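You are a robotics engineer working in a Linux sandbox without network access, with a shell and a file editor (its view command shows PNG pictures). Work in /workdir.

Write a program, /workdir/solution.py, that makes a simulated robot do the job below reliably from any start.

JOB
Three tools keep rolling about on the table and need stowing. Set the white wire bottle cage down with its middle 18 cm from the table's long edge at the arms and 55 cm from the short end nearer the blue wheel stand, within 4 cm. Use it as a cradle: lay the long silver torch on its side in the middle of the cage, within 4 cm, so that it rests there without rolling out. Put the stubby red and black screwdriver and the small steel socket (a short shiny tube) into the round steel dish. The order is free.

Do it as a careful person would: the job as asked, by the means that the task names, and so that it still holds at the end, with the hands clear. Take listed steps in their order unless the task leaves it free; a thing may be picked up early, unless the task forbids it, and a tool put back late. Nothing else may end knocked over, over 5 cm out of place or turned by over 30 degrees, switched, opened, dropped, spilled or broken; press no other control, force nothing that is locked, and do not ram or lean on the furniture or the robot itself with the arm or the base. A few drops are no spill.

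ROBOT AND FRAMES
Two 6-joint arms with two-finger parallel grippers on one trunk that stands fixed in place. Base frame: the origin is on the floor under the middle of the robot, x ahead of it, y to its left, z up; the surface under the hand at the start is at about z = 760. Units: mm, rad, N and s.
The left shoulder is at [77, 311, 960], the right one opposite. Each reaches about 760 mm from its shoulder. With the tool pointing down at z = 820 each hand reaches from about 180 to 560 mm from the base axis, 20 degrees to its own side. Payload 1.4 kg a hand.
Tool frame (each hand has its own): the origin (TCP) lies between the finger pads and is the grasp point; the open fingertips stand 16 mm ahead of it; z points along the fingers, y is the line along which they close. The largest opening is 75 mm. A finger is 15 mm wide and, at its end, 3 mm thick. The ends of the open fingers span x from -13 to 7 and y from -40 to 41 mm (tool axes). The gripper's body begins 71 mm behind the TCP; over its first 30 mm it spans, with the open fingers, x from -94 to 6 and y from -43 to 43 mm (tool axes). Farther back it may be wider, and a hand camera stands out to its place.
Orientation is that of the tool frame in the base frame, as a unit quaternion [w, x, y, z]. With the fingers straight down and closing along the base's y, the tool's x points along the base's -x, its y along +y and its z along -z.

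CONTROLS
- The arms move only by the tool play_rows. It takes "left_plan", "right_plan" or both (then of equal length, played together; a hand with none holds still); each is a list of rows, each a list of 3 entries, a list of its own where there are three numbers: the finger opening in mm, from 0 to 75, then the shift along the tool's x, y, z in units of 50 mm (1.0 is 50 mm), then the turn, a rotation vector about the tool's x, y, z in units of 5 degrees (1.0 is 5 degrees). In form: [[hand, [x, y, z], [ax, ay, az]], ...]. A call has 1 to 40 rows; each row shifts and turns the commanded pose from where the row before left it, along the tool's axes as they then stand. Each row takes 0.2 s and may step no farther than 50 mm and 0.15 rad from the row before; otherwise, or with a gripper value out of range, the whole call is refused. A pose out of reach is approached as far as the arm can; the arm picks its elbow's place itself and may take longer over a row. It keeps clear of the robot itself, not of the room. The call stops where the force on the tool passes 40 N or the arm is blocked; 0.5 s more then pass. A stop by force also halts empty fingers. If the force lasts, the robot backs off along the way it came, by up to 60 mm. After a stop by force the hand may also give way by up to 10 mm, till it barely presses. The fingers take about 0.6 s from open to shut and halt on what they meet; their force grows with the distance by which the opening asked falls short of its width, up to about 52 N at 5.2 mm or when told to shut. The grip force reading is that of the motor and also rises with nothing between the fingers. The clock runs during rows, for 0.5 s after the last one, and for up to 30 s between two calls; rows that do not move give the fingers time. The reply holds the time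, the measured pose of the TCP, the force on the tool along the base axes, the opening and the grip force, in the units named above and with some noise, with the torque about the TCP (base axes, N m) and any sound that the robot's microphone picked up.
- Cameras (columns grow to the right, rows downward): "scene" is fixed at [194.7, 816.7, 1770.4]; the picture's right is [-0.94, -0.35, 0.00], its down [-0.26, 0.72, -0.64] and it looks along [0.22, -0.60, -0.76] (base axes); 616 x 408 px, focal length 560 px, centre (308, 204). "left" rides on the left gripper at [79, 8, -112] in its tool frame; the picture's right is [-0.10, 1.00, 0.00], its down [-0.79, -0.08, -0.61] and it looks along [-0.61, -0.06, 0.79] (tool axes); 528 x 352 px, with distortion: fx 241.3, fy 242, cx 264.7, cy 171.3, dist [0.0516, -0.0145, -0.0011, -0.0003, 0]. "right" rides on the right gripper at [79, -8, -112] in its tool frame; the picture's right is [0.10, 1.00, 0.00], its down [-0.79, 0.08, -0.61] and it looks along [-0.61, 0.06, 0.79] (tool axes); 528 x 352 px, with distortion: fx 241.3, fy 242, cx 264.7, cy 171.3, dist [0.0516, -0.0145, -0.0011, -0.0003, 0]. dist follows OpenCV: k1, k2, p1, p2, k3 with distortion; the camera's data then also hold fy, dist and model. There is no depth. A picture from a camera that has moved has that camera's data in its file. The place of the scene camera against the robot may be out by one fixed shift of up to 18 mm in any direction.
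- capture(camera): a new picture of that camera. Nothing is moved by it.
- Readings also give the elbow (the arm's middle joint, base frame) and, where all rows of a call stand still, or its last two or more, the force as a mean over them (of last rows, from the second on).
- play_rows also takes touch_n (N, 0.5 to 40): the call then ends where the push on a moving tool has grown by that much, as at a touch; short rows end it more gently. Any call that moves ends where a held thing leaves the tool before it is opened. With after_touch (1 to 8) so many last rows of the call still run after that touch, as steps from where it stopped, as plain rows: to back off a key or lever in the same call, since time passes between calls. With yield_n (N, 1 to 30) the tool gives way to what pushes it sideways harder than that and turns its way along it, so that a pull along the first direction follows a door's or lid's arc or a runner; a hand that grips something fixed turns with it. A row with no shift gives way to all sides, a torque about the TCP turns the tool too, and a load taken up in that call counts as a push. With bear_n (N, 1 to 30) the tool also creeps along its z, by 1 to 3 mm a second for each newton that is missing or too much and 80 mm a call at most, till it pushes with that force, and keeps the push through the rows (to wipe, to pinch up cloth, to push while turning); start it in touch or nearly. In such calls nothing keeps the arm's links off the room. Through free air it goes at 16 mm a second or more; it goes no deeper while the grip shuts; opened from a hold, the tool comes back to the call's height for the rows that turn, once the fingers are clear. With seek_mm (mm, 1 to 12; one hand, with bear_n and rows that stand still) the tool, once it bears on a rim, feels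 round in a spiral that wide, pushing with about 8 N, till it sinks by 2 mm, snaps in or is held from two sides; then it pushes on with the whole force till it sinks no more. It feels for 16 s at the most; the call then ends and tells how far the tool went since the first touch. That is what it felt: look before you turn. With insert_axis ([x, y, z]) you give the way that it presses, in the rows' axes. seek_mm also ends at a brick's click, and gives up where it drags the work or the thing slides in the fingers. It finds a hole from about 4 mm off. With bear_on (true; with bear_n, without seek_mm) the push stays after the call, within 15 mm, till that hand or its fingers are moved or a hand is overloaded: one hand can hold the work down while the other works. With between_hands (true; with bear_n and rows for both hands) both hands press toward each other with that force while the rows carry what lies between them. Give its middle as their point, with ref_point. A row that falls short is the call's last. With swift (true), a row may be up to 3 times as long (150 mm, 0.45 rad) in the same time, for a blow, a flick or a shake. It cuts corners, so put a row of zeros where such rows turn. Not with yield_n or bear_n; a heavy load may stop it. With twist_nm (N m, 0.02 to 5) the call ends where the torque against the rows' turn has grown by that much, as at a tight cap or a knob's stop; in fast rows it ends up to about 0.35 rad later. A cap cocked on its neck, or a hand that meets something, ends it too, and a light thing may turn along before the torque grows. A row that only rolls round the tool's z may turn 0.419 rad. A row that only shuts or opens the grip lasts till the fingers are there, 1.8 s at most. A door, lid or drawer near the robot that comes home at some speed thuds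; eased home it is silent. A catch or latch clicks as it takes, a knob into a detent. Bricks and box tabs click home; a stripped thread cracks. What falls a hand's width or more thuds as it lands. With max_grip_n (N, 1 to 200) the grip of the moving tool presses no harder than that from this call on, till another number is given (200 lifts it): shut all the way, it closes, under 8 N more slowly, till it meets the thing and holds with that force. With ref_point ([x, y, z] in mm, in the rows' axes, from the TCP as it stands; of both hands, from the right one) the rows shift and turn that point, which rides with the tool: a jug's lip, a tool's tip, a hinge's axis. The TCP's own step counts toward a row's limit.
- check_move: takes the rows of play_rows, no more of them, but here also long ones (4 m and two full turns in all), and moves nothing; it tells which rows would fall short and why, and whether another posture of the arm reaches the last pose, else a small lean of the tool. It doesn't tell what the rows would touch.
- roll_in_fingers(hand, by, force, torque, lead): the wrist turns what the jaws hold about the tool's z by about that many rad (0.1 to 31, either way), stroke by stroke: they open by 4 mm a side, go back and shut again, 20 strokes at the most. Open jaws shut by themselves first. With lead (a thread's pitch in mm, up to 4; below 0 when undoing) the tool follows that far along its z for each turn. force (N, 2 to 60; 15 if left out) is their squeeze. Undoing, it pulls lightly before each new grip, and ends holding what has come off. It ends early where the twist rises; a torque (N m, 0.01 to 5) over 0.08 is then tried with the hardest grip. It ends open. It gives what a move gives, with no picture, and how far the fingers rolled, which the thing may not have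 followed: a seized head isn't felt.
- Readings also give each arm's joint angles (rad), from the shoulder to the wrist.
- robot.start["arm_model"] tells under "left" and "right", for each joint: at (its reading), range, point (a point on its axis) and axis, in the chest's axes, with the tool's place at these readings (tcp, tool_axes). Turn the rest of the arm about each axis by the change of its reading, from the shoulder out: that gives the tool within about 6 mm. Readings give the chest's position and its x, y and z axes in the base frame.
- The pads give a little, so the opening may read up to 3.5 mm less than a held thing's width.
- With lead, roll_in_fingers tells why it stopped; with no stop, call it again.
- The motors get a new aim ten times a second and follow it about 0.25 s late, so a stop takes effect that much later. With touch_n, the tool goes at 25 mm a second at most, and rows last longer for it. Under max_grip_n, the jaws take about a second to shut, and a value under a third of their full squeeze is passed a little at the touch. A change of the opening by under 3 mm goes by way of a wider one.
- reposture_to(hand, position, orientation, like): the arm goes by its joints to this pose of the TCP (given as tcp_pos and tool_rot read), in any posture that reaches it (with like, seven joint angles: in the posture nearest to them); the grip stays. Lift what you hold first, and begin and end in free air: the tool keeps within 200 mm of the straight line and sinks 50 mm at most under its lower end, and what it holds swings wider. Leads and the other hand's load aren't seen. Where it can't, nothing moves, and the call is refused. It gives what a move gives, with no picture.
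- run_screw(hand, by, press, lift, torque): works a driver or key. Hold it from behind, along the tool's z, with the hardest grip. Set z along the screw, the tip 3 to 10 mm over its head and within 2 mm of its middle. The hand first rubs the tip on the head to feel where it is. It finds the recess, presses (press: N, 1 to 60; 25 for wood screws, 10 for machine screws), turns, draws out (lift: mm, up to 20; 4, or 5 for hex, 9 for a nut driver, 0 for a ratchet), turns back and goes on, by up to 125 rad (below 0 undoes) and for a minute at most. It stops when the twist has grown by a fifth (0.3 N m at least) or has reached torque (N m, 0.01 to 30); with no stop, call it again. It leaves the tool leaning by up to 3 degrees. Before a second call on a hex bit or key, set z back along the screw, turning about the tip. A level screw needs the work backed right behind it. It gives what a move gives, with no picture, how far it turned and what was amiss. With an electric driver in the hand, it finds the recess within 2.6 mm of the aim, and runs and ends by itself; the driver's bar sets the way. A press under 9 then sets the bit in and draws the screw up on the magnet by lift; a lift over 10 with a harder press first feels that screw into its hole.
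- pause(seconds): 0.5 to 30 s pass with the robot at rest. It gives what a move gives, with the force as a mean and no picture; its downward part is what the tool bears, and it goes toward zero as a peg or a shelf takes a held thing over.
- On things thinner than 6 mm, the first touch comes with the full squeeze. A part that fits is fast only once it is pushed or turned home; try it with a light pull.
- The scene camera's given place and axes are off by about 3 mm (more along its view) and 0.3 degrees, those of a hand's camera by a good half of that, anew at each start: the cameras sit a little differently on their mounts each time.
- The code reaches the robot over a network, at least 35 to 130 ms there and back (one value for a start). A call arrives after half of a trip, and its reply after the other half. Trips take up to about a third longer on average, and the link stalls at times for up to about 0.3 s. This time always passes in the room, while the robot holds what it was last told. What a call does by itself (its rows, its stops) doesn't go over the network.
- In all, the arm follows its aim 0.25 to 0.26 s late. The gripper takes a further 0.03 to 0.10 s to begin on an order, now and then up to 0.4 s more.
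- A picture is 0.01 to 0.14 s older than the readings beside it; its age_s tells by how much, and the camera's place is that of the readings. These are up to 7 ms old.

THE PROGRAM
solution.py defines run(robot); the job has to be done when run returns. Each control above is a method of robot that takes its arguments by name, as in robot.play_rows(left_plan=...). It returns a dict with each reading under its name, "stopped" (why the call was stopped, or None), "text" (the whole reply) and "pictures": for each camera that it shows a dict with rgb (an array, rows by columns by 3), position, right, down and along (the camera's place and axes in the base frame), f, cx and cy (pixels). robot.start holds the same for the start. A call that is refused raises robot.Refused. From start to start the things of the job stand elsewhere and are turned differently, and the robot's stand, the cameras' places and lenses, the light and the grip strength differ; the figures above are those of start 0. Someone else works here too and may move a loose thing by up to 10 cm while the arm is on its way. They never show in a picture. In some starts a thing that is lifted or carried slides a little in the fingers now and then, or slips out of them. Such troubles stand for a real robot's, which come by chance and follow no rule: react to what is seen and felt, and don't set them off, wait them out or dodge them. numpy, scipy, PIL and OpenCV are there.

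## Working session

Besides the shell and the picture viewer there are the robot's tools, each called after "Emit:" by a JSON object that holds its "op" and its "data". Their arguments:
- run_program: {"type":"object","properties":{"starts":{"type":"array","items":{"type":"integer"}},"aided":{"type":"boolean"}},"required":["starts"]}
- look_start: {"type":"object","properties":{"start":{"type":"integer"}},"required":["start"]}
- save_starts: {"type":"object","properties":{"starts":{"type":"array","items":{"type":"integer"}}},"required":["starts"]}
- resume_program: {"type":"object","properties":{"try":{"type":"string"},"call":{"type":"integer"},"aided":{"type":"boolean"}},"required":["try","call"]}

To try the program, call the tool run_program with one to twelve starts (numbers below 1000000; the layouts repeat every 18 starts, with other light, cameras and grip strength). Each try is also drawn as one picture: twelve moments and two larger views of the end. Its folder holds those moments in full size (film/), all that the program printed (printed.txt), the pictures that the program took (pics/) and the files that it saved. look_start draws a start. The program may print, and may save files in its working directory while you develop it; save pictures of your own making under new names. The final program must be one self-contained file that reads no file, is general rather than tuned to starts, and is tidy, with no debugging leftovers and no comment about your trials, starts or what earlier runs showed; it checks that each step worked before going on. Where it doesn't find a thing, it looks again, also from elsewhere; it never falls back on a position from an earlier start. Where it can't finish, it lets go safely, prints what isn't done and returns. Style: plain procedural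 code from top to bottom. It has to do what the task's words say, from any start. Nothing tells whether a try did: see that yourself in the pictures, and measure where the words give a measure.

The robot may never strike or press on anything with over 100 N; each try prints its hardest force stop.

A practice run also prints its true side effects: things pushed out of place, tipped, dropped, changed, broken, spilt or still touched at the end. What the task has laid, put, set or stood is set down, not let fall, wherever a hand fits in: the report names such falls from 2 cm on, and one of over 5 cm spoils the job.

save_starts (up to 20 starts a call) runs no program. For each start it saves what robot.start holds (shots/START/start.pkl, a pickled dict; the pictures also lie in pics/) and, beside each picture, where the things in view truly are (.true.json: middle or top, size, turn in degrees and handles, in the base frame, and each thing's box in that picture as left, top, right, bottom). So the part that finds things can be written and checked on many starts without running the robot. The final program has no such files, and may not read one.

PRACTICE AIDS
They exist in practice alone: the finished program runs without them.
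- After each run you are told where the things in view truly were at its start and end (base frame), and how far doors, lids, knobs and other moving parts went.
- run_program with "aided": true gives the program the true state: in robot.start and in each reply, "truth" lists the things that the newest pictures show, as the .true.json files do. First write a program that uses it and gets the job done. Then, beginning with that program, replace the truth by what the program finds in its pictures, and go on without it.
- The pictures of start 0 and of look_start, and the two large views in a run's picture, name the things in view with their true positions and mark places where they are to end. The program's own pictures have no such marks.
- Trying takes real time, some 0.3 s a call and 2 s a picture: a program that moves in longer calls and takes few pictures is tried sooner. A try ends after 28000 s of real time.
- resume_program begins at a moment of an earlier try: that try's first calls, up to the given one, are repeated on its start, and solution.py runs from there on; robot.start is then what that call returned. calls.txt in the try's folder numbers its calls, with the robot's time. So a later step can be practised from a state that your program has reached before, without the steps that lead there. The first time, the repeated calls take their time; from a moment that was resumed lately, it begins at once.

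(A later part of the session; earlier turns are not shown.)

```bash
cd /workdir; cat src/a_head.py src/b_cam.py src/c_table.py src/d_map.py
```

```text
"""Stow three tools: the torch in the bottle cage, the screwdriver and the socket in the dish.

Lengths are in mm and angles in rad, in the robot's base frame unless said otherwise.
A pose is a pair (position, rotation matrix).
"""
import cv2
import numpy as np
from scipy.interpolate import CubicSpline
from scipy.ndimage import map_coordinates
from scipy.optimize import minimize
from scipy.spatial import cKDTree
from scipy.spatial.transform import Rotation

X, Y, Z = np.eye(3)
TABLE_Z = 760.0
GOAL_FROM_END, GOAL_FROM_EDGE = 550.0, 180.0

STATE = {}


# ---------------------------------------------------------------- kinematics

SIDE = {"left": 1.0, "right": -1.0}
DOWN = np.diag([-1.0, 1.0, -1.0])
UPPER_ARM, FOREARM, FOREARM_BEND, WRIST_LINK = 264.0, np.hypot(245, 60), np.arctan2(60, 245), 74.0
WRIST_TO_TCP = np.array([44.0, 0.0, 166.3])
JOINT_LOW = np.array([-2.583, -1.535, 0.035, -1.535, 0.035, -2.059])
JOINT_HIGH = np.array([3.019, 2.059, 3.054, 1.535, 3.106, 2.059])
READ_ROOT = {hand: (np.array([60.0, 300.0 * side, 960.0]), np.eye(3)) for hand, side in SIDE.items()}
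TRUE_ROOT = dict(READ_ROOT)


def turn(axis, angle):
    return cv2.Rodrigues(np.asarray(axis, float) * angle)[0]


def rotvec(rot):
    return Rotation.from_matrix(rot).as_rotvec()


def unit(v):
    return v / np.linalg.norm(v)


def heading(v):
    return np.arctan2(v[1], v[0])


def compose(a, b):
    return a[0] + a[1] @ b[0], a[1] @ b[1]


def inverse(a):
    return -a[1].T @ a[0], a[1].T


def carry(pose, points):
    return points @ pose[1].T + pose[0]


def shifted(pose, shift):
    return pose[0] + shift, pose[1]


def lying(x, y, yaw):
    return np.array([x, y, TABLE_Z]), turn(Z, yaw)


def arm_points(hand, q, root=None):
    """Shoulder, elbow, end of the forearm and wrist centre."""
    fore, pitch = q[1] + q[2] - FOREARM_BEND, q[1] + q[2] + q[3] - np.pi
    links = np.array([[20.0, 0, 0],
                      [UPPER_ARM * np.sin(q[1]), 0, UPPER_ARM * np.cos(q[1])],
                      [FOREARM * np.sin(fore), 0, FOREARM * np.cos(fore)],
                      [-WRIST_LINK * np.sin(pitch), 0, -WRIST_LINK * np.cos(pitch)]])
    return carry(root or TRUE_ROOT[hand], np.cumsum(links, axis=0) @ turn(Z, SIDE[hand] * q[0]))


def forward(hand, q, root=None):
    s, root = SIDE[hand], root or TRUE_ROOT[hand]
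    rot = (root[1] @ turn(Z, -s * q[0]) @ turn(Y, q[1] + q[2] + q[3] - np.pi)
           @ turn(X, s * (q[4] - np.pi / 2)) @ turn(Z, s * q[5]) @ DOWN)
    return arm_points(hand, q, root)[-1] + rot @ WRIST_TO_TCP, rot


def solve_joints(hand, pose, root=None):
    """Joint angles for a tool pose, whatever their limits; None beyond the arm's length."""
    s, pose = SIDE[hand], compose(inverse(root or TRUE_ROOT[hand]), pose)
    wrist = pose[0] - pose[1] @ WRIST_TO_TCP
    yaw = heading(wrist)
    m = turn(Z, -yaw) @ pose[1] @ DOWN
    pitch = np.arctan2(m[0, 2], m[2, 2])
    out = np.hypot(wrist[0], wrist[1]) - 20 + WRIST_LINK * np.sin(pitch)
    up = wrist[2] + WRIST_LINK * np.cos(pitch)
    cosine = (out ** 2 + up ** 2 - UPPER_ARM ** 2 - FOREARM ** 2) / (2 * UPPER_ARM * FOREARM)
    if abs(cosine) > 1:
        return None
    bend = np.arccos(cosine)
    shoulder = np.arctan2(out, up) - np.arctan2(FOREARM * np.sin(bend), UPPER_ARM + FOREARM * cosine)
    elbow = bend + FOREARM_BEND
    return np.array([-s * yaw, shoulder, elbow, pitch + np.pi - shoulder - elbow,
                     np.pi / 2 - s * np.arcsin(np.clip(m[1, 2], -1, 1)), s * np.arctan2(m[1, 0], m[1, 1])])


# ---------------------------------------------------------------- pictures

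def lens(picture):
    matrix = np.array([[picture["f"], 0, picture["cx"]],
                       [0, picture.get("fy", picture["f"]), picture["cy"]], [0, 0, 1.0]])
    return {"matrix": matrix, "dist": np.array(picture.get("dist", np.zeros(5)), float),
            "shape": np.shape(picture["rgb"])[:2]}


def project(view, points):
    return pixels_of(view, (points - view["pose"][0]) @ view["pose"][1])


def pixels_of(view, local):
    """Pixels of points in the camera's axes; those behind or far beside it land outside the picture."""
    depth = np.maximum(local[..., 2], 1e-3)
    x, y = np.clip(local[..., 0] / depth, -1.6, 1.6), np.clip(local[..., 1] / depth, -1.6, 1.6)
    k1, k2, p1, p2, k3 = view["dist"].tolist()
    r2 = x * x + y * y
    gain = 1 + r2 * (k1 + r2 * (k2 + r2 * k3))
    u = x * gain + 2 * p1 * x * y + p2 * (r2 + 2 * x * x)
    v = y * gain + 2 * p2 * x * y + p1 * (r2 + 2 * y * y)
    (fx, _, cx), (_, fy, cy), _ = view["matrix"].tolist()
    return np.stack([fx * u + cx, fy * v + cy], -1)


def rays(view, pixels):
    flat = cv2.undistortPoints(np.asarray(pixels, float).reshape(-1, 1, 2), view["matrix"], view["dist"])
    return np.c_[flat.reshape(-1, 2), np.ones(len(flat))]


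def on_table(pose, local_rays):
    """Where rays from a camera at this pose meet the plane of the table top."""
    d = local_rays @ pose[1].T
    return pose[0][:2] + d[:, :2] * ((TABLE_Z - pose[0][2]) / np.minimum(d[:, 2], -1e-3))[:, None]


def level_grid(corner, size, step, z=TABLE_Z):
    xs, ys = corner[0] + step * np.arange(size[0]), corner[1] + step * np.arange(size[1])
    return np.stack(np.broadcast_arrays(xs[None, :], ys[:, None], z), -1)


def sample(image, pixels):
    return cv2.remap(image, pixels.astype(np.float32), None, cv2.INTER_LINEAR)


def blur(image, sigma):
    return cv2.GaussianBlur(image, (0, 0), sigma)


def disc(radius):
    return cv2.getStructuringElement(cv2.MORPH_ELLIPSE, (2 * radius + 1, 2 * radius + 1))


# ---------------------------------------------------------------- the table

def bright_edges(view):
    """Points on the table's plane where something darker borders on the light top, and their normals."""
    grid = level_grid((-500, -1100), (540, 640), 4.0)
    pixels = project(view, grid)
    seen = cv2.erode(sample(np.ones(view["grey"].shape, np.float32), pixels), disc(4)) > 0.99
    light = blur(sample(np.log(view["grey"] + 10), pixels), 1.0)
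    gx, gy = cv2.Sobel(light, -1, 1, 0), cv2.Sobel(light, -1, 0, 1)
    edge = cv2.Canny((gx * 1000).astype(np.int16), (gy * 1000).astype(np.int16), 120, 240, L2gradient=True)
    top = np.log(np.percentile(view["grey"], 85) + 10)
    keep = (edge > 0) & seen & (cv2.dilate(light, disc(3)) > top - 0.3)
    normals = np.c_[gx[keep], gy[keep]]
    return grid[keep][:, :2], normals / np.linalg.norm(normals, axis=1, keepdims=True)


def best_line(points, normals, normal, low, high):
    """Offset and members of the best filled line with this normal."""
    offset = points @ normal
    facing = normals @ normal > 0.97
    count, bins = np.histogram(offset[facing], np.arange(low, high, 2.0))
    best = bins[np.convolve(count, [1, 2, 2, 1], "same").argmax()]
    return facing & (np.abs(offset - best) < 4.5)


def find_corners(view):
    """Corners of the long edge at the arms, each as (point, along the edge, into the table)."""
    points, normals = bright_edges(view)
    tried = [np.array([np.cos(a), np.sin(a)]) for a in np.radians(np.arange(-100, 100, 0.5))]
    front = max((best_line(points, normals, n, 80, 700) for n in tried), key=np.sum)
    if front.sum() < 50:
        return []
    middle = points[front].mean(0)
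    inward = np.linalg.svd(points[front] - middle, full_matrices=False)[2][1]
    inward = inward * np.sign(inward @ middle)
    depth = (points - middle) @ inward
    corners = []
    for along in (np.array([inward[1], -inward[0]]), np.array([-inward[1], inward[0]])):
        last = np.percentile(points[front] @ along, 3)
        near = (depth > 0) & (depth < 450)
        end = best_line(points[near], normals[near], along, last - 500, last + 20)
        if end.sum() >= 15 and depth[near][end].min() < 60:
            corner = middle + along * np.median((points[near][end] - middle) @ along)
            corners.append((corner, along, inward))
    return corners


def inside_table(points):
    """How far points lie inside the two edges at the known corner."""
    corner, along, inward = STATE["table"]
    return np.minimum((points[..., :2] - corner) @ along, (points[..., :2] - corner) @ inward)


def table_point(from_end, from_edge):
    corner, along, inward = STATE["table"]
    return corner + from_end * along + from_edge * inward


# ---------------------------------------------------------------- self-calibration on the wood grain
#
# The joints read some degrees off and the scene camera stands off its given place. Matching the
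# grain of the table top between pictures tells where each picture was truly taken from.

GRAIN_CORNER, GRAIN_SIZE, GRAIN_STEP = np.array([40.0, -680.0]), (540, 850), 2.0
PATCH = 12
SCENE_DOUBT = np.array([12.0, 12.0, 12.0, 0.006, 0.006, 0.006])
JOINT_PLAY = np.radians([0.15, 0.2, 0.2, 0.25, 0.25, 0.25])
# An arm's errors: its six joints, the shift of its camera, and the shift and the tilt of its root.
ARM_DOUBT = np.r_[np.radians([0.4, 0.5, 0.4, 3.0, 3.0, 3.0]), 1.8, 1.8, 1.0, 20.0, 20.0, 20.0, 0.005, 0.005]
ARM_USUAL = np.r_[np.zeros(13), -0.015]
TRIMMED_AT, TRIM_DOUBT = np.array([0.0, 0.0, 2.0, 1.14, np.pi / 2, 0.0]), 2.5


def sag(q):
    upper, fore = np.sin(q[1]), np.sin(q[1] + q[2] - FOREARM_BEND)
    return np.array([0, 0.009 * upper + 0.005 * fore, 0.007 * fore, 0, 0, 0])


def root_pose(hand, errors):
    return READ_ROOT[hand][0] + errors[9:12], turn([errors[12], errors[13], 0], 1.0)


def camera_pose(view, errors):
    """Pose of a camera, given the errors of its arm or of its own place and turn."""
    hand = view["camera"]
    if hand == "scene":
        return view["given"][0] + errors[:3], turn(errors[3:6], 1.0) @ view["given"][1]
    tool = forward(hand, view["joints"] + errors[:6], root_pose(hand, errors))
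    return compose(tool, shifted(STATE["mount"][hand], errors[6:9]))


def trim_miss(hand, errors):
    """How far the TCP lies from its reading in the middle of the arm's range, where it is trimmed to be right."""
    true = forward(hand, TRIMMED_AT + sag(TRIMMED_AT) + errors[:6], root_pose(hand, errors))
    return true[0] - forward(hand, TRIMMED_AT, READ_ROOT[hand])[0]


def wood_grain(view):
    """Top view of the grain at even contrast, and the mask of the bare wood."""
    grid = level_grid(GRAIN_CORNER, GRAIN_SIZE, GRAIN_STEP)
    pixels = project(view, grid)
    height = view["pose"][0][2] - TABLE_Z
    distance = np.linalg.norm(grid - view["pose"][0], axis=-1)
    light = np.log(view["grey"] + 10)
    light = sample(blur(light, 0.9) if height < 300 else light, pixels)
    wood = (sample(view["free"], pixels) > 0.99) & (distance < 3.2 * height) & (inside_table(grid) > -10)
    if wood.sum() < 2000:
        return None, None
    wood &= light > np.percentile(light[wood], 70) - 0.6
    wood = cv2.erode(wood.astype(np.float32), disc(3))

    def mean(image, sigma):
        return blur(image * wood, sigma) / (blur(wood, sigma) + 1e-3)

    grain = (mean(light, 0.8) - mean(light, 4.0)) * wood
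    return grain / np.sqrt(mean(grain ** 2, 6.0) + 0.004 ** 2), wood > 0


def match_grain(view, other, reach):
    """Rays to the same spots of the table in two views, or None."""
    share = cv2.blur((view["wood"] & other["wood"]).astype(np.float32), (2 * PATCH + 1,) * 2)
    spots = np.argwhere(share[PATCH:-PATCH:9, PATCH:-PATCH:9] > 0.65) * 9 + PATCH
    padded = np.pad(other["grain"], reach)
    pairs = []
    for y, x in spots[::len(spots) // 250 + 1]:
        patch = view["grain"][y - PATCH:y + PATCH + 1, x - PATCH:x + PATCH + 1]
        area = padded[y - PATCH:y + PATCH + 2 * reach + 1, x - PATCH:x + PATCH + 2 * reach + 1]
        fit = cv2.matchTemplate(area, patch, cv2.TM_CCORR) / ((patch ** 2).sum() + 100)
        _, peak, _, (i, j) = cv2.minMaxLoc(fit)
        if peak > 0.33 and 0 < i < 2 * reach and 0 < j < 2 * reach:
            di = (fit[j, i + 1] - fit[j, i - 1]) / (4 * peak - 2 * fit[j, i + 1] - 2 * fit[j, i - 1] + 1e-6)
            dj = (fit[j + 1, i] - fit[j - 1, i]) / (4 * peak - 2 * fit[j + 1, i] - 2 * fit[j - 1, i] + 1e-6)
            pairs.append((x, y, x + i + di - reach, y + j + dj - reach))
    if len(pairs) < 15:
        return None
    pairs = np.array(pairs)
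    agree = cv2.findHomography(pairs[:, :2], pairs[:, 2:], cv2.RANSAC, 0.9)[1].ravel() > 0
    if agree.sum() < max(15, 0.3 * len(pairs)):
        return None
    pairs = pairs[agree][::agree.sum() // 70 + 1]
    found = []
    for v, cells in ((view, pairs[:, :2]), (other, pairs[:, 2:])):
        points = np.c_[GRAIN_CORNER + GRAIN_STEP * cells, np.full(len(cells), TABLE_Z)]
        found.append(carry(inverse(v["grain pose"]), points))
    return found


def link_view(index, reach):
    """Match a view with the scene picture and with the hand pictures that overlap it most."""
    views = STATE["views"]
    view = views[index]
    STATE["links"] = [link for link in STATE["links"] if link[0] != index]
    shared = [(view["wood"] & other["wood"]).sum() for other in views[1:index]]
    for k in [0] + list(np.argsort(shared)[::-1][:3] + 1):
        found = match_grain(view, views[k], reach)
        if found:
            STATE["links"].append((index, k, *found))


def adjust(rounds=2):
    """Least squares for the errors of both arms and of each view."""
    views, size = STATE["views"], len(ARM_DOUBT)
    x = np.concatenate([STATE["errors"][hand] for hand in SIDE] + [view["error"] for view in views])
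    arms = {hand: np.arange(size) + k * size for k, hand in enumerate(SIDE)}
    doubt = np.r_[ARM_DOUBT, ARM_DOUBT, SCENE_DOUBT, np.tile(JOINT_PLAY, len(views) - 1)]
    usual = np.concatenate([ARM_USUAL, ARM_USUAL, np.zeros(6)] + [sag(view["joints"]) for view in views[1:]])
    prior, columns = np.eye(len(x)), [2 * size + np.arange(6)]
    for k, view in enumerate(views[1:], 1):
        prior[columns[0] + 6 * k, arms[view["camera"]][:6]] = -1
        columns.append(np.r_[columns[0] + 6 * k, arms[view["camera"]][6:]])
    prior, usual = prior / doubt[:, None], usual / doubt

    def nudged(c):
        return x[c] + np.vstack([np.zeros(len(c)), 1e-5 * np.eye(len(c))])

    def add(both, values, weight):
        change = (values[1:] - values[0]) / 1e-5
        np.add.at(normal, np.ix_(both, both), (change * weight) @ change.T)
        np.add.at(slope, both, (change * weight) @ values[0])

    for _ in range(rounds):
        normal, slope = prior.T @ prior, prior.T @ (prior @ x - usual)
        for hand, c in arms.items():
            add(c, np.array([trim_miss(hand, errors) for errors in nudged(c)]), 1 / TRIM_DOUBT ** 2)
        poses = [[camera_pose(view, errors) for errors in nudged(c)] for view, c in zip(views, columns)]
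        for a, b, rays_a, rays_b in STATE["links"]:
            hits_a = np.array([on_table(pose, rays_a).ravel() for pose in poses[a]])
            hits_b = np.array([on_table(pose, rays_b).ravel() for pose in poses[b]])
            misses = np.vstack([hits_a - hits_b[0], hits_a[0] - hits_b[1:]])
            blurring = 2.0 if b == 0 else np.repeat(np.hypot(rays_a[:, 2], rays_b[:, 2]), 2) / 350
            add(np.r_[columns[a], columns[b]], misses, 1 / (blurring ** 2 + misses[0] ** 2 / (1 + np.median(misses[0] ** 2))))
        x = x - np.linalg.solve(normal, slope)
    for hand, c in arms.items():
        STATE["errors"][hand], TRUE_ROOT[hand] = x[c], root_pose(hand, x[c])
    for view, c in zip(views, columns):
        view["error"], view["pose"] = x[c][:6], camera_pose(view, x[c])


def lay_grain(view):
    view["grain"], view["wood"] = wood_grain(view)
    view["grain pose"] = view["pose"]
    return view["grain"] is not None


def calibrate_with(view):
    """Tie a hand picture to the earlier ones and renew what is known of that arm's errors."""
    if lay_grain(view):
        STATE["views"].append(view)
        for reach in (32, 10):
            link_view(len(STATE["views"]) - 1, reach)
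            adjust()
            drift = np.linalg.norm(rotvec(view["pose"][1] @ view["grain pose"][1].T))
            if drift < 0.015 or not lay_grain(view):
                break
        if view["grain"] is None:
            STATE["views"].pop()
            STATE["links"] = [link for link in STATE["links"] if link[0] < len(STATE["views"])]
    STATE["offset"][view["camera"]] = view["error"] - sag(view["joints"])


def make_view(camera, picture):
    axes = np.array([picture["right"], picture["down"], picture["along"]], float).T
    view = {"camera": camera, "rgb": np.asarray(picture["rgb"])}
    view["given"] = np.array(picture["position"], float), Rotation.from_matrix(axes).as_matrix()
    view.update(STATE["lens"].setdefault(camera, lens(picture)))
    view["grey"] = view["rgb"].astype(np.float32).mean(2)
    if camera == "scene":
        view["error"] = STATE["views"][0]["error"] if STATE["views"] else np.zeros(6)
        view["pose"] = camera_pose(view, view["error"])
    else:
        STATE["mount"].setdefault(camera, compose(inverse(read_pose(camera)), view["given"]))
        view["joints"] = solve_joints(camera, compose(view["given"], inverse(STATE["mount"][camera])), READ_ROOT[camera])
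        if view["joints"] is None:
            view["joints"] = read_joints(camera)
        view["error"] = STATE["errors"][camera][:6] + sag(view["joints"])
        view["pose"] = camera_pose(view, np.r_[view["error"], STATE["errors"][camera][6:]])
    view["clear"] = unhidden(view)
    view["free"] = view["clear"] * masked(view, load_solids())
    return view


def masked(view, solids):
    """Mask of what some convex solids leave in view."""
    free = np.ones(view["shape"], np.float32)
    for solid in solids:
        ahead = solid[carry(inverse(view["pose"]), solid)[:, 2] > 20]
        if len(ahead) > len(solid) / 2:
            cv2.fillConvexPoly(free, cv2.convexHull(project(view, ahead).astype(np.int32)), 0)
    return cv2.erode(free, disc(4), borderValue=0)


def own_solids(opening):
    """What a hand's camera sees of that hand."""
    return hand_solids(opening)[:3]


def slices(name, pose, swell=1.0):
    """A solid thing as convex parts."""
    points = carry(pose, SKIN[name] * [swell ** 0.3, swell, swell])
    return [points] if name == "dish" else [points[k:k + 24] for k in range(0, len(points) - 12, 12)]


def load_solids(tool=None):
    """Slices of the solid thing that a hand holds, at this tool pose or else where it is."""
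    load = STATE["load"]
    if not load or load["name"] not in PROFILE:
        return []
    return slices(load["name"], compose(tool or tool_pose(load["hand"]), load["grip"]), 1.15)


def unhidden(view):
    """Mask of what the robot's own hands and arms leave in view."""
    solids = [box_corners(BEAM * [1, 0.1, 1]) + y * Y for y in np.arange(-387, 388, 86)]
    for hand in SIDE:
        if hand == view["camera"]:
            tool = forward(hand, view["joints"] + view["error"])
            solids += [carry(tool, part) for part in own_solids(finger_gap(hand))]
        else:
            solids += [carry(tool_pose(hand), part) for part in hand_solids(finger_gap(hand))]
            solids += arm_solids(hand, true_joints(hand))
    return masked(view, solids)


def look(camera):
    view = make_view(camera, STATE["robot"].capture(camera=camera)["pictures"][camera])
    if camera in SIDE:
        calibrate_with(view)
    return view
```

```bash
cd /workdir; cat src/e_body.py src/f_shapes.py src/g_plan.py
```

```text
# ---------------------------------------------------------------- the robot's body

FINGER_Z = np.array([-71.0, -53.0, -45.0, -36.0, -25.0, -12.0, 0.0, 16.0])
FINGER_BACK = np.array([-94.0, -94.0, -94.0, -64.0, -46.0, -32.0, -20.0, -7.0])
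FINGER_THICK = np.array([25.0, 23.5, 20.0, 16.5, 12.0, 6.8, 4.8, 3.0])
FINGER_FRONT = 7.0
PALM = np.array([[-94.0, -46.0, -101.0], [7.0, 46.0, -58.0]])
MOTOR = np.array([[-78.0, -34.0, -215.0], [-10.0, 34.0, -101.0]])
CAMERA_ARM = np.array([[-10.0, -24.0, -146.0], [106.0, 24.0, -104.0]])
BEAM = np.array([[-95.0, -430.0, 806.0], [172.0, 430.0, 880.0]])
MAST = np.array([[-95.0, -45.0, 0.0], [0.0, 45.0, 2000.0]])


def read_pose(hand):
    reading = STATE["reading"]
    return (np.array(reading[hand + "_tcp_pos"], float),
            Rotation.from_quat(np.roll(reading[hand + "_tool_rot"], -1)).as_matrix())


def read_joints(hand):
    return np.delete(STATE["reading"][hand + "_joint angles"], 2)


def true_joints(hand):
    return read_joints(hand) + STATE["offset"][hand] + sag(read_joints(hand))


def as_read(hand, q):
    return q - STATE["offset"][hand] - sag(q)


def tool_pose(hand):
    return forward(hand, true_joints(hand))


def finger_gap(hand):
    return STATE["reading"][hand + "_finger_gap"]


def box_corners(box):
    return np.array([[x, y, z] for x in box[:, 0] for y in box[:, 1] for z in box[:, 2]])


def box_distance(points, box):
    beyond = np.maximum(box[0] - points, points - box[1])
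    return np.linalg.norm(np.maximum(beyond, 0), axis=-1) + np.minimum(beyond.max(-1), 0)


def hand_solids(opening):
    """Corner points of the two fingers, the palm, the motor and the camera, in tool axes."""
    front, inner = np.full(len(FINGER_Z), FINGER_FRONT), np.full(len(FINGER_Z), opening / 2)
    finger = np.vstack([np.c_[x, y, FINGER_Z] for x in (front, FINGER_BACK) for y in (inner, inner + FINGER_THICK)])
    return [finger, finger * [1, -1, 1], box_corners(PALM), box_corners(MOTOR), box_corners(CAMERA_ARM)]


def arm_solids(hand, q):
    joints, cube = arm_points(hand, q), box_corners(np.array([[-42.0] * 3, [42.0] * 3]))
    return [np.vstack([a + cube, b + cube]) for a, b in zip(joints, joints[1:])]


def arm_balls(hand, q):
    """The arm's links as rows of (x, y, z, radius)."""
    joints = arm_points(hand, q)
    points = np.vstack([np.linspace(a, b, 5) for a, b in zip(joints, joints[1:])])
    return np.c_[points, np.full(len(points), 52.0)]


def hand_distance(points, opening):
    """Distance of points, in tool axes, from the hand."""
    x, y, z = points[:, 0], np.abs(points[:, 1]) - opening / 2, points[:, 2]
    beyond = np.c_[np.maximum(x - FINGER_FRONT, 0.7 * (np.interp(z, FINGER_Z, FINGER_BACK) - x)),
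                   np.maximum(-y, 0.93 * (y - np.interp(z, FINGER_Z, FINGER_THICK))),
                   np.maximum(z - FINGER_Z[-1], FINGER_Z[0] - z)]
    finger = np.linalg.norm(np.maximum(beyond, 0), axis=1) + np.minimum(beyond.max(1), 0)
    return np.min([finger] + [box_distance(points, box) for box in (PALM, MOTOR, CAMERA_ARM)], axis=0)



# ---------------------------------------------------------------- the things
#
# The torch, the screwdriver and the socket have their own x along their axis, with the origin in
# the middle. The cage and the dish have theirs on the table under their middle, with z up.

HOLDER = {"screwdriver": "dish", "socket": "dish", "torch": "cage"}
WIRE = 2.5
CAGE_WING = np.array([[-36, 8.5, 4.5], [-53, 11.7, 6], [-59.5, 25.1, 14], [-60.6, 37.8, 34], [-51.4, 39.5, 47],
                      [-28, 37.9, 56], [5.5, 35.3, 62], [42, 33.2, 65.5], [58.5, 35.9, 62], [69.3, 39.3, 44.5],
                      [69.5, 31, 19.5], [60, 13, 6], [37.5, 8, 4], [1.5, 8.5, 3.5], [-29.5, 8, 3.5]])
CAGE_TOE = np.array([[-45, 8, 5.5], [-60, 8, 6], [-68.5, 8, 9.5], [-73, 8.5, 23.5], [-71, 0, 42.5]])
# A straight wire rolls between the fingers, so the cage is held by a flat bend: its point, its normal and a cost.
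CAGE_BENDS = [((-72, 0, 33), (1, 0, -0.07), 0.0),
              ((60, 37, 58), (-0.2, 1, 0.09), 0.8), ((60, -37, 58), (0.2, 1, -0.09), 0.8),
              ((-53, 39, 45), (0.22, 1, -0.27), 1.2), ((-53, -39, 45), (-0.22, 1, 0.27), 1.2)]
DISH_FLOOR, DISH_FLOOR_RADIUS, DISH_RIM, DISH_RIM_RADIUS = 14.0, 62.0, 42.0, 73.5
PROFILE = {"torch": np.array([[-82, 14.5], [24, 14.5], [41, 22], [82, 22]]),
           "screwdriver": np.array([[-46, 6], [-43, 13], [-37, 17], [-20, 16.5], [-5, 12.5], [6, 13], [7, 2.7], [47, 2.7]]),
           "socket": np.array([[-14, 9.0], [14, 9]])}
RESTS = {"cage": [(np.zeros(3), np.eye(3)), (4.2 * Z, turn(X, 0.545)), (4.2 * Z, turn(X, -0.545))],
         "dish": [(np.zeros(3), np.eye(3))],
         "torch": [(19.6 * Z, turn(Y, -0.061))],
         "screwdriver": [(13.6 * Z, turn(Y, 0.1))],
         "socket": [(14 * Z, turn(Y, -np.pi / 2)), (9 * Z, np.eye(3))]}


def bent_wire(knots, step):
    """Points and directions along a wire and along its mirror image in y."""
    length = np.r_[0, np.cumsum(np.linalg.norm(np.diff(knots, axis=0), axis=1))]
    curve, at = CubicSpline(length, knots), np.linspace(0, length[-1], int(length[-1] / step))
    return [np.vstack([part, part * [1, -1, 1]]) for part in (curve(at), curve(at, 1))]


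def cage_wires(step):
    return [np.vstack(parts) for parts in zip(bent_wire(CAGE_WING, step), bent_wire(CAGE_TOE, step))]


def circle(radius, count):
    angles = np.arange(count) * 2 * np.pi / count
    return radius * np.c_[np.cos(angles), np.sin(angles), np.zeros(count)]


def skin(name):
    """Points on a thing's surface; on the cage, along the middle of its wires."""
    if name == "cage":
        return cage_wires(4.0)[0]
    if name == "dish":
        wall = np.linspace([DISH_FLOOR_RADIUS, DISH_FLOOR], [DISH_RIM_RADIUS, DISH_RIM], 3)
        return np.vstack([circle(radius, 90) + height * Z for radius, height in wall])
    along, radius = PROFILE[name].T
    return np.vstack([np.roll(circle(np.interp(x, along, radius), 12), 1, axis=1) + x * X
                      for x in np.linspace(along[0], along[-1], int(np.ptp(along) / 6) + 1)])


SKIN = {name: skin(name) for name in RESTS}


def resting(name, x, y, yaw, rest=0, floor=0.0):
    return shifted(compose(lying(x, y, yaw), RESTS[name][rest]), floor * Z)


def floor_at(name, places):
    """How far above the table a thing would rest at these places, be they in the cage or the dish."""
    holder = STATE["things"].get(HOLDER.get(name))
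    if holder is None:
        return np.zeros(places.shape[:-1])
    radius, height = (42.0, 4.0) if name == "torch" else (DISH_FLOOR_RADIUS, DISH_FLOOR)
    return height * (np.linalg.norm(places[..., :2] - holder[0][:2], axis=-1) < radius)


def settled(name, pose):
    """The way of resting that is nearest to a pose."""
    rests = [resting(name, *pose[0][:2], heading(pose[1][:, 0]), rest, floor_at(name, pose[0]))
             for rest in range(len(RESTS[name]))]
    if name == "cage":
        return min(rests, key=lambda rest: abs(rest[1][2, 1] - pose[1][2, 1]))
    return min(rests, key=lambda rest: stands_upright(rest) != stands_upright(pose))


def stands_upright(pose):
    return abs(pose[1][2, 0]) > 0.7


def holds(name, pose):
    """Where a thing may be pinched: a point, the line along which the fingers close, how far ahead
    of the TCP the point is to lie, the width there, a cost for a poor hold, and how the thing turns
    as the fingers shut. The light cage tilts till the pinched bend lies flat between them."""
    axis = pose[1][:, 0]
    if name == "cage":
        tilts = [(bend, angle) for bend in CAGE_BENDS for angle in (0.0, 0.25, 0.5) if bend[0][1] or not angle]
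        tilts = [(*bend, angle, turn(axis, -angle * np.sign(bend[0][1]))) for bend, angle in tilts]
        return [(carry(pose, np.array(point)), side * tilt @ pose[1] @ unit(np.array(normal)), 0.0, 2 * WIRE,
                 cost + 2 * angle, tilt) for point, normal, cost, angle, tilt in tilts for side in (1, -1)]
    places = {"torch": [(66.0, 2.0, 44.0, 0.0), (66.0, 8.0, 44.0, 0.5), (75.0, 2.0, 44.0, 0.3), (-22.0, 6.0, 29.0, 1.0)],
              "screwdriver": [(-26.0, 5.0, 34.0, 0.0)],
              "socket": [(0.0, 7.0 if stands_upright(pose) else 10.0, 18.0, 0.0)]}[name]
    across = unit(np.cross(axis, X if stands_upright(pose) else Z))
    return [(pose[0] + at * axis, turn(axis, roll) @ across, *rest, np.eye(3))
            for at, *rest in places for roll in np.radians(np.arange(0, 360, 12))]


# ---------------------------------------------------------------- clearance and planning

CLUTTER_FROM, CLUTTER_HEIGHT = 300.0, 45.0
PARKED = np.array([-0.6, 0.05, 1.65, 1.44, np.pi / 2, 0.0])
STAND_OFF = 90.0
FINGER_PLAY = (30.0, 19.0, 10.0)
HOVER = {"cage": 35.0, "torch": 75.0, "screwdriver": 45.0, "socket": 45.0}
BODY_SKIN = np.vstack([np.stack(np.meshgrid(*[np.linspace(a, b, int((b - a) / 25) + 2) for a, b in box.T]), -1)
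                       .reshape(-1, 3) for box in (PALM, MOTOR, CAMERA_ARM)])


def other(hand):
    return "left" if hand == "right" else "right"


def joint_room(hand, q):
    """How far the nearest joint is from its limit; a nearly straight elbow counts as one."""
    if q is None:
        return -1.0
    read = as_read(hand, q)
    return min((read - JOINT_LOW).min(), (JOINT_HIGH - read).min(), read[2] - FOREARM_BEND - 0.25)


def scenery(things):
    """The things' surfaces as one cloud of points."""
    return np.vstack([carry(pose, SKIN[name]) for name, pose in things.items()] + [-1000 * Z])


def known_things(*without):
    return {name: pose for name, pose in STATE["things"].items() if name not in without}


def in_dish(point):
    dish = STATE["things"].get("dish")
    return dish is not None and np.linalg.norm((point - dish[0])[:2]) < DISH_FLOOR_RADIUS


def gaps(hand, q, opening, points, rival):
    """Free space round the hand: above the table, to the things, to the robot and to the clutter."""
    tool = forward(hand, q)
    body = carry(tool, BODY_SKIN)
    fingers = carry(tool, np.vstack(hand_solids(opening)[:2]))
    both, arm = np.vstack([body, fingers]), arm_balls(hand, q)[5:]
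    local = carry(inverse(tool), points[np.linalg.norm(points - tool[0] + 50 * tool[1][:, 2], axis=1) < 190])
    robot = min(box_distance(both, BEAM).min(), box_distance(both, MAST).min(),
                (box_distance(arm[:, :3], BEAM) - arm[:, 3]).min(),
                (box_distance(arm[:, :3], MAST) - arm[:, 3]).min(),
                rival.query(np.vstack([both[::4], arm[:, :3]]))[0].min() - 90)
    corner, _, inward = STATE["table"]
    clutter = np.maximum(CLUTTER_FROM - (body[:, :2] - corner) @ inward, body[:, 2] - TABLE_Z - CLUTTER_HEIGHT)
    return np.array([min(fingers[:, 2].min() - DISH_FLOOR * in_dish(tool[0]), body[:, 2].min() - 12) - TABLE_Z,
                     hand_distance(local, opening).min() - WIRE if len(local) else 100.0, robot, clutter.min()])


def arm_tree(hand, q):
    return cKDTree(np.vstack([arm_balls(hand, q)[:, :3], carry(forward(hand, q), BODY_SKIN[::6])]))


PARKED_ARM = {hand: arm_tree(hand, PARKED) for hand in SIDE}


def load_gaps(name, pose, tree):
    """Free space round a thing: above the table, to the other things and to the robot."""
    points = carry(pose, SKIN[name])
    return np.array([points[:, 2].min() - TABLE_Z, tree.query(points[::2], distance_upper_bound=80)[0].min(),
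                     box_distance(points, BEAM).min()]).clip(max=80)


def backed_off(tool, distance):
    return shifted(tool, -distance * tool[1][:, 2])


def posture_cost(hand, tool, rise):
    """How awkward it is to work at a pose and to come and go there; infinite out of reach."""
    room = joint_room(hand, solve_joints(hand, tool))
    if room > 0.06:
        room = min([room] + [joint_room(hand, solve_joints(hand, pose)) + 0.03
                             for pose in (backed_off(tool, STAND_OFF), shifted(tool, rise * Z))])
    if room < 0.06:
        return np.inf
    return np.arccos(-tool[1][2, 2].clip(-1, 1)) ** 2 + 2 * tool[1][2, 1] ** 2 + 8 * max(0.35 - room, 0) ** 2


def crowding_cost(hand, way, opening, points):
    """How tight it is for the hand along a row of poses; infinite where it would touch."""
    least = np.full(4, np.inf)
    for tool in way:
        q = solve_joints(hand, tool)
        if q is None:
            return np.inf
        least = np.minimum(least, gaps(hand, q, opening, points, PARKED_ARM[other(hand)]))
        if (least < [1.0, 2.0, 6.0, 0.0]).any():
            return np.inf
    return np.sum([0.4, 3.0, 1.0, 0.5] * np.maximum(1 - least / [5.0, 13.0, 25.0, 20.0], 0) ** 2)


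def grasps(name, pose):
    """Tool poses that pinch a thing, each with the thing's pose once held, the width and the cost of that hold."""
    for point, y, ahead, width, cost, tilt in holds(name, pose):
        for pitch in np.radians(np.arange(-60, 61, 10)):
            z = turn(y, pitch) @ unit(y * y[2] - Z + 1e-9)
            if z[2] < -0.4 and abs(y[2]) < 0.9:
                yield (point - ahead * z, np.c_[np.cross(y, z), y, z]), compose((point, tilt), shifted(pose, -point)), width, cost


def tool_poses(name, goal, grip):
    """Tool poses that bring a held thing to its goal. A round thing may be spun about its axis."""
    if name not in PROFILE:
        return [compose(goal, inverse(grip))]
    axis, poses = goal[1][:, 0], []
    if stands_upright(goal):
        return [compose((goal[0], turn(axis, a) @ goal[1]), inverse(grip)) for a in np.radians(np.arange(0, 360, 30))]
    closing = compose(goal, inverse(grip))[1][:, 1]
    for across in (unit(np.cross(Z, axis)), unit(np.cross(axis, Z))):
        spin = np.arctan2(np.cross(closing, across) @ axis, closing @ across)
        for lean in (0.0, -0.15, 0.15, -0.3, 0.3):
            poses.append(compose((goal[0], turn(axis, spin + lean) @ goal[1]), inverse(grip)))
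    return [pose for pose in poses if pose[1][2, 2] < -0.4]


def best_opening(pick, tool, pose, others):
    """The cost of lifting or lowering a thing at its pose and of coming or going with open fingers,
    and the opening that suits the place best."""
    hand, width = pick["hand"], pick["width"]
    holding_cost = crowding_cost(hand, [shifted(tool, rise * Z) for rise in (12, 25, 40)], width, others)
    points = np.vstack([others, carry(pose, SKIN[pick["name"]])])
    way, best = [backed_off(tool, back) for back in (0, 12, 25, 45, STAND_OFF)], (np.inf, width + FINGER_PLAY[-1])
    for play in FINGER_PLAY:
        if best[0] > 0.1 and holding_cost < np.inf:
            best = min(best, (crowding_cost(hand, way, width + play, points), width + play))
    return max(best[0], holding_cost), best[1]


def pick_options(name):
    """All ways to grasp a thing, the cheapest first."""
    pose, others, options = STATE["things"][name], scenery(known_things(name)), []
    for tool, held, width, lever in grasps(name, pose):
        for hand in SIDE:
            pick = {"name": name, "hand": hand, "tool": tool, "grip": compose(inverse(tool), held), "width": width}
            cost = lever + posture_cost(hand, tool, HOVER[name] / 2)
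            if cost < np.inf:
                crowding, opening = best_opening(pick, tool, pose, others)
                if crowding < np.inf:
                    options.append({**pick, "opening": opening, "cost": cost + crowding})
    return sorted(options, key=lambda option: option["cost"])


def effort(start, end):
    shift, angle = pose_gap(start, end)
    return min(shift, HOVER["torch"] + 25) / 200 + 0.15 * angle


def best_place(pick, goals, others, bound=np.inf):
    """The cheapest way under the bound to set a grasped thing down at one of the goals, which are
    pairs of cost and pose: (cost, tool pose, opening), or None."""
    name, best = pick["name"], None
    options = [(cost + posture_cost(pick["hand"], tool, HOVER[name]) + effort(pick["tool"], tool), tool)
               for cost, goal in goals if cost < bound for tool in tool_poses(name, goal, pick["grip"])]
    for cost, tool in sorted(options, key=lambda option: option[0]):
        if cost >= bound:
            break
        crowding, opening = best_opening(pick, tool, compose(tool, pick["grip"]), others)
        if cost + crowding < bound:
            bound, best = cost + crowding, (cost + crowding, tool, opening)
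    return best


def best_move(picks, goals, others, patience=40):
    """The cheapest pick that also lets the thing be set down: (whole cost, pick), or None."""
    best, floor = None, min([cost for cost, _ in goals] + [np.inf])
    for pick in picks:
        bound = best[0] if best else np.inf
        if pick["cost"] + floor >= bound or patience == 0:
            break
        place = best_place(pick, goals, others, bound - pick["cost"])
        if place:
            best = pick["cost"] + place[0], pick
        patience -= best is not None
    return best


# ---------------------------------------------------------------- where the things are to go

TORCH_IN_CAGE = np.array([23.0, 0.0, 25.0]), turn(Y, -0.04)
SECOND_MOVE = 2.5


def cage_goal():
    return table_point(GOAL_FROM_END, GOAL_FROM_EDGE)


def torch_goals(cage):
    return [(0.0, compose(cage, TORCH_IN_CAGE))]


def torch_move(cage, picks):
    return best_move(picks, torch_goals(cage), scenery({**known_things("torch"), "cage": cage}), 25)


def cage_goals():
    """The cage at its place, turned so that the torch can be laid in afterwards, or at least nearer to that."""
    others = cKDTree(scenery(known_things("cage")))
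    picks = pick_options("torch") if "torch" in STATE["things"] else []
    goals, torch_costs = [], []
    for yaw in np.radians(np.arange(0, 360, 12)):
        spots = []
        for shift in np.vstack([np.zeros(3), circle(18.0, 6)]):
            cage = lying(*(cage_goal() + shift[:2]), yaw)
            gap = load_gaps("cage", cage, others)[1]
            if gap > 6:
                spots.append((np.linalg.norm(shift) / 20 + 3 * max(1 - gap / 30, 0) ** 2, cage))
        if spots:
            goals.append(min(spots, key=lambda spot: spot[0]))
            torch_costs.append((torch_move(goals[-1][1], picks) or [20.0])[0])
    return [(cost + min(torch_cost + (SECOND_MOVE + pose_gap(cage, turned)[1]) * (turned is not cage)
                        for torch_cost, (_, turned) in zip(torch_costs, goals)), cage) for cost, cage in goals]


def dish_goals(name, upright):
    """Places on the dish's floor, clear of its wall and of what lies in it."""
    middle, others = STATE["things"]["dish"][0], cKDTree(scenery(known_things(name)))
    if name == "screwdriver":
        poses = [resting(name, *(middle + turn(Z, yaw) @ [5, side, 0])[:2], yaw, 0, DISH_FLOOR)
                 for yaw in np.radians(np.arange(0, 360, 20)) for side in (-13, 13)]
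    elif upright:
        poses = [resting(name, *(middle + shift)[:2], 0, 0, DISH_FLOOR) for shift in circle(29.0, 10)]
    else:
        poses = [resting(name, *(middle + shift)[:2], yaw, 1, DISH_FLOOR)
                 for shift in circle(29.0, 6) for yaw in np.radians(np.arange(0, 360, 45))]
    spaces = [load_gaps(name, pose, others)[1] for pose in poses]
    return [(2 * max(1 - gap / 16, 0) ** 2, pose) for gap, pose in zip(spaces, poses) if gap > 3]


def spare_goals(name, pose):
    """Free places on the table, clear of the cage's goal, for a thing that can't go to its own at once."""
    taken = np.r_[cage_goal(), TABLE_Z] + np.vstack([circle(radius, 40) for radius in (30, 70, 100)])
    others = cKDTree(np.vstack([scenery(known_things(name))] + [taken] * (name != "cage")))
    rest = int(name == "socket" and not stands_upright(pose))
    goals = []
    for from_end in range(250, 1100, 50):
        for from_edge in (110, 150, 190):
            spot = table_point(from_end, from_edge)
            far = np.linalg.norm(spot - pose[0][:2])
            stretch = min(abs(np.linalg.norm(spot - root[0][:2]) - 400) for root in READ_ROOT.values())
            goals += [(far / 200 + stretch / 100, resting(name, *spot, yaw, rest))
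                      for yaw in np.radians(np.arange(0, 360, 20)) if far < 350]
    return [(cost, goal) for cost, goal in goals if load_gaps(name, goal, others)[1] > 28]


def goals_of(name, pose):
    if name == "cage":
        return cage_goals()
    if name == "torch":
        return torch_goals(STATE["things"]["cage"])
    return dish_goals(name, stands_upright(pose))
```

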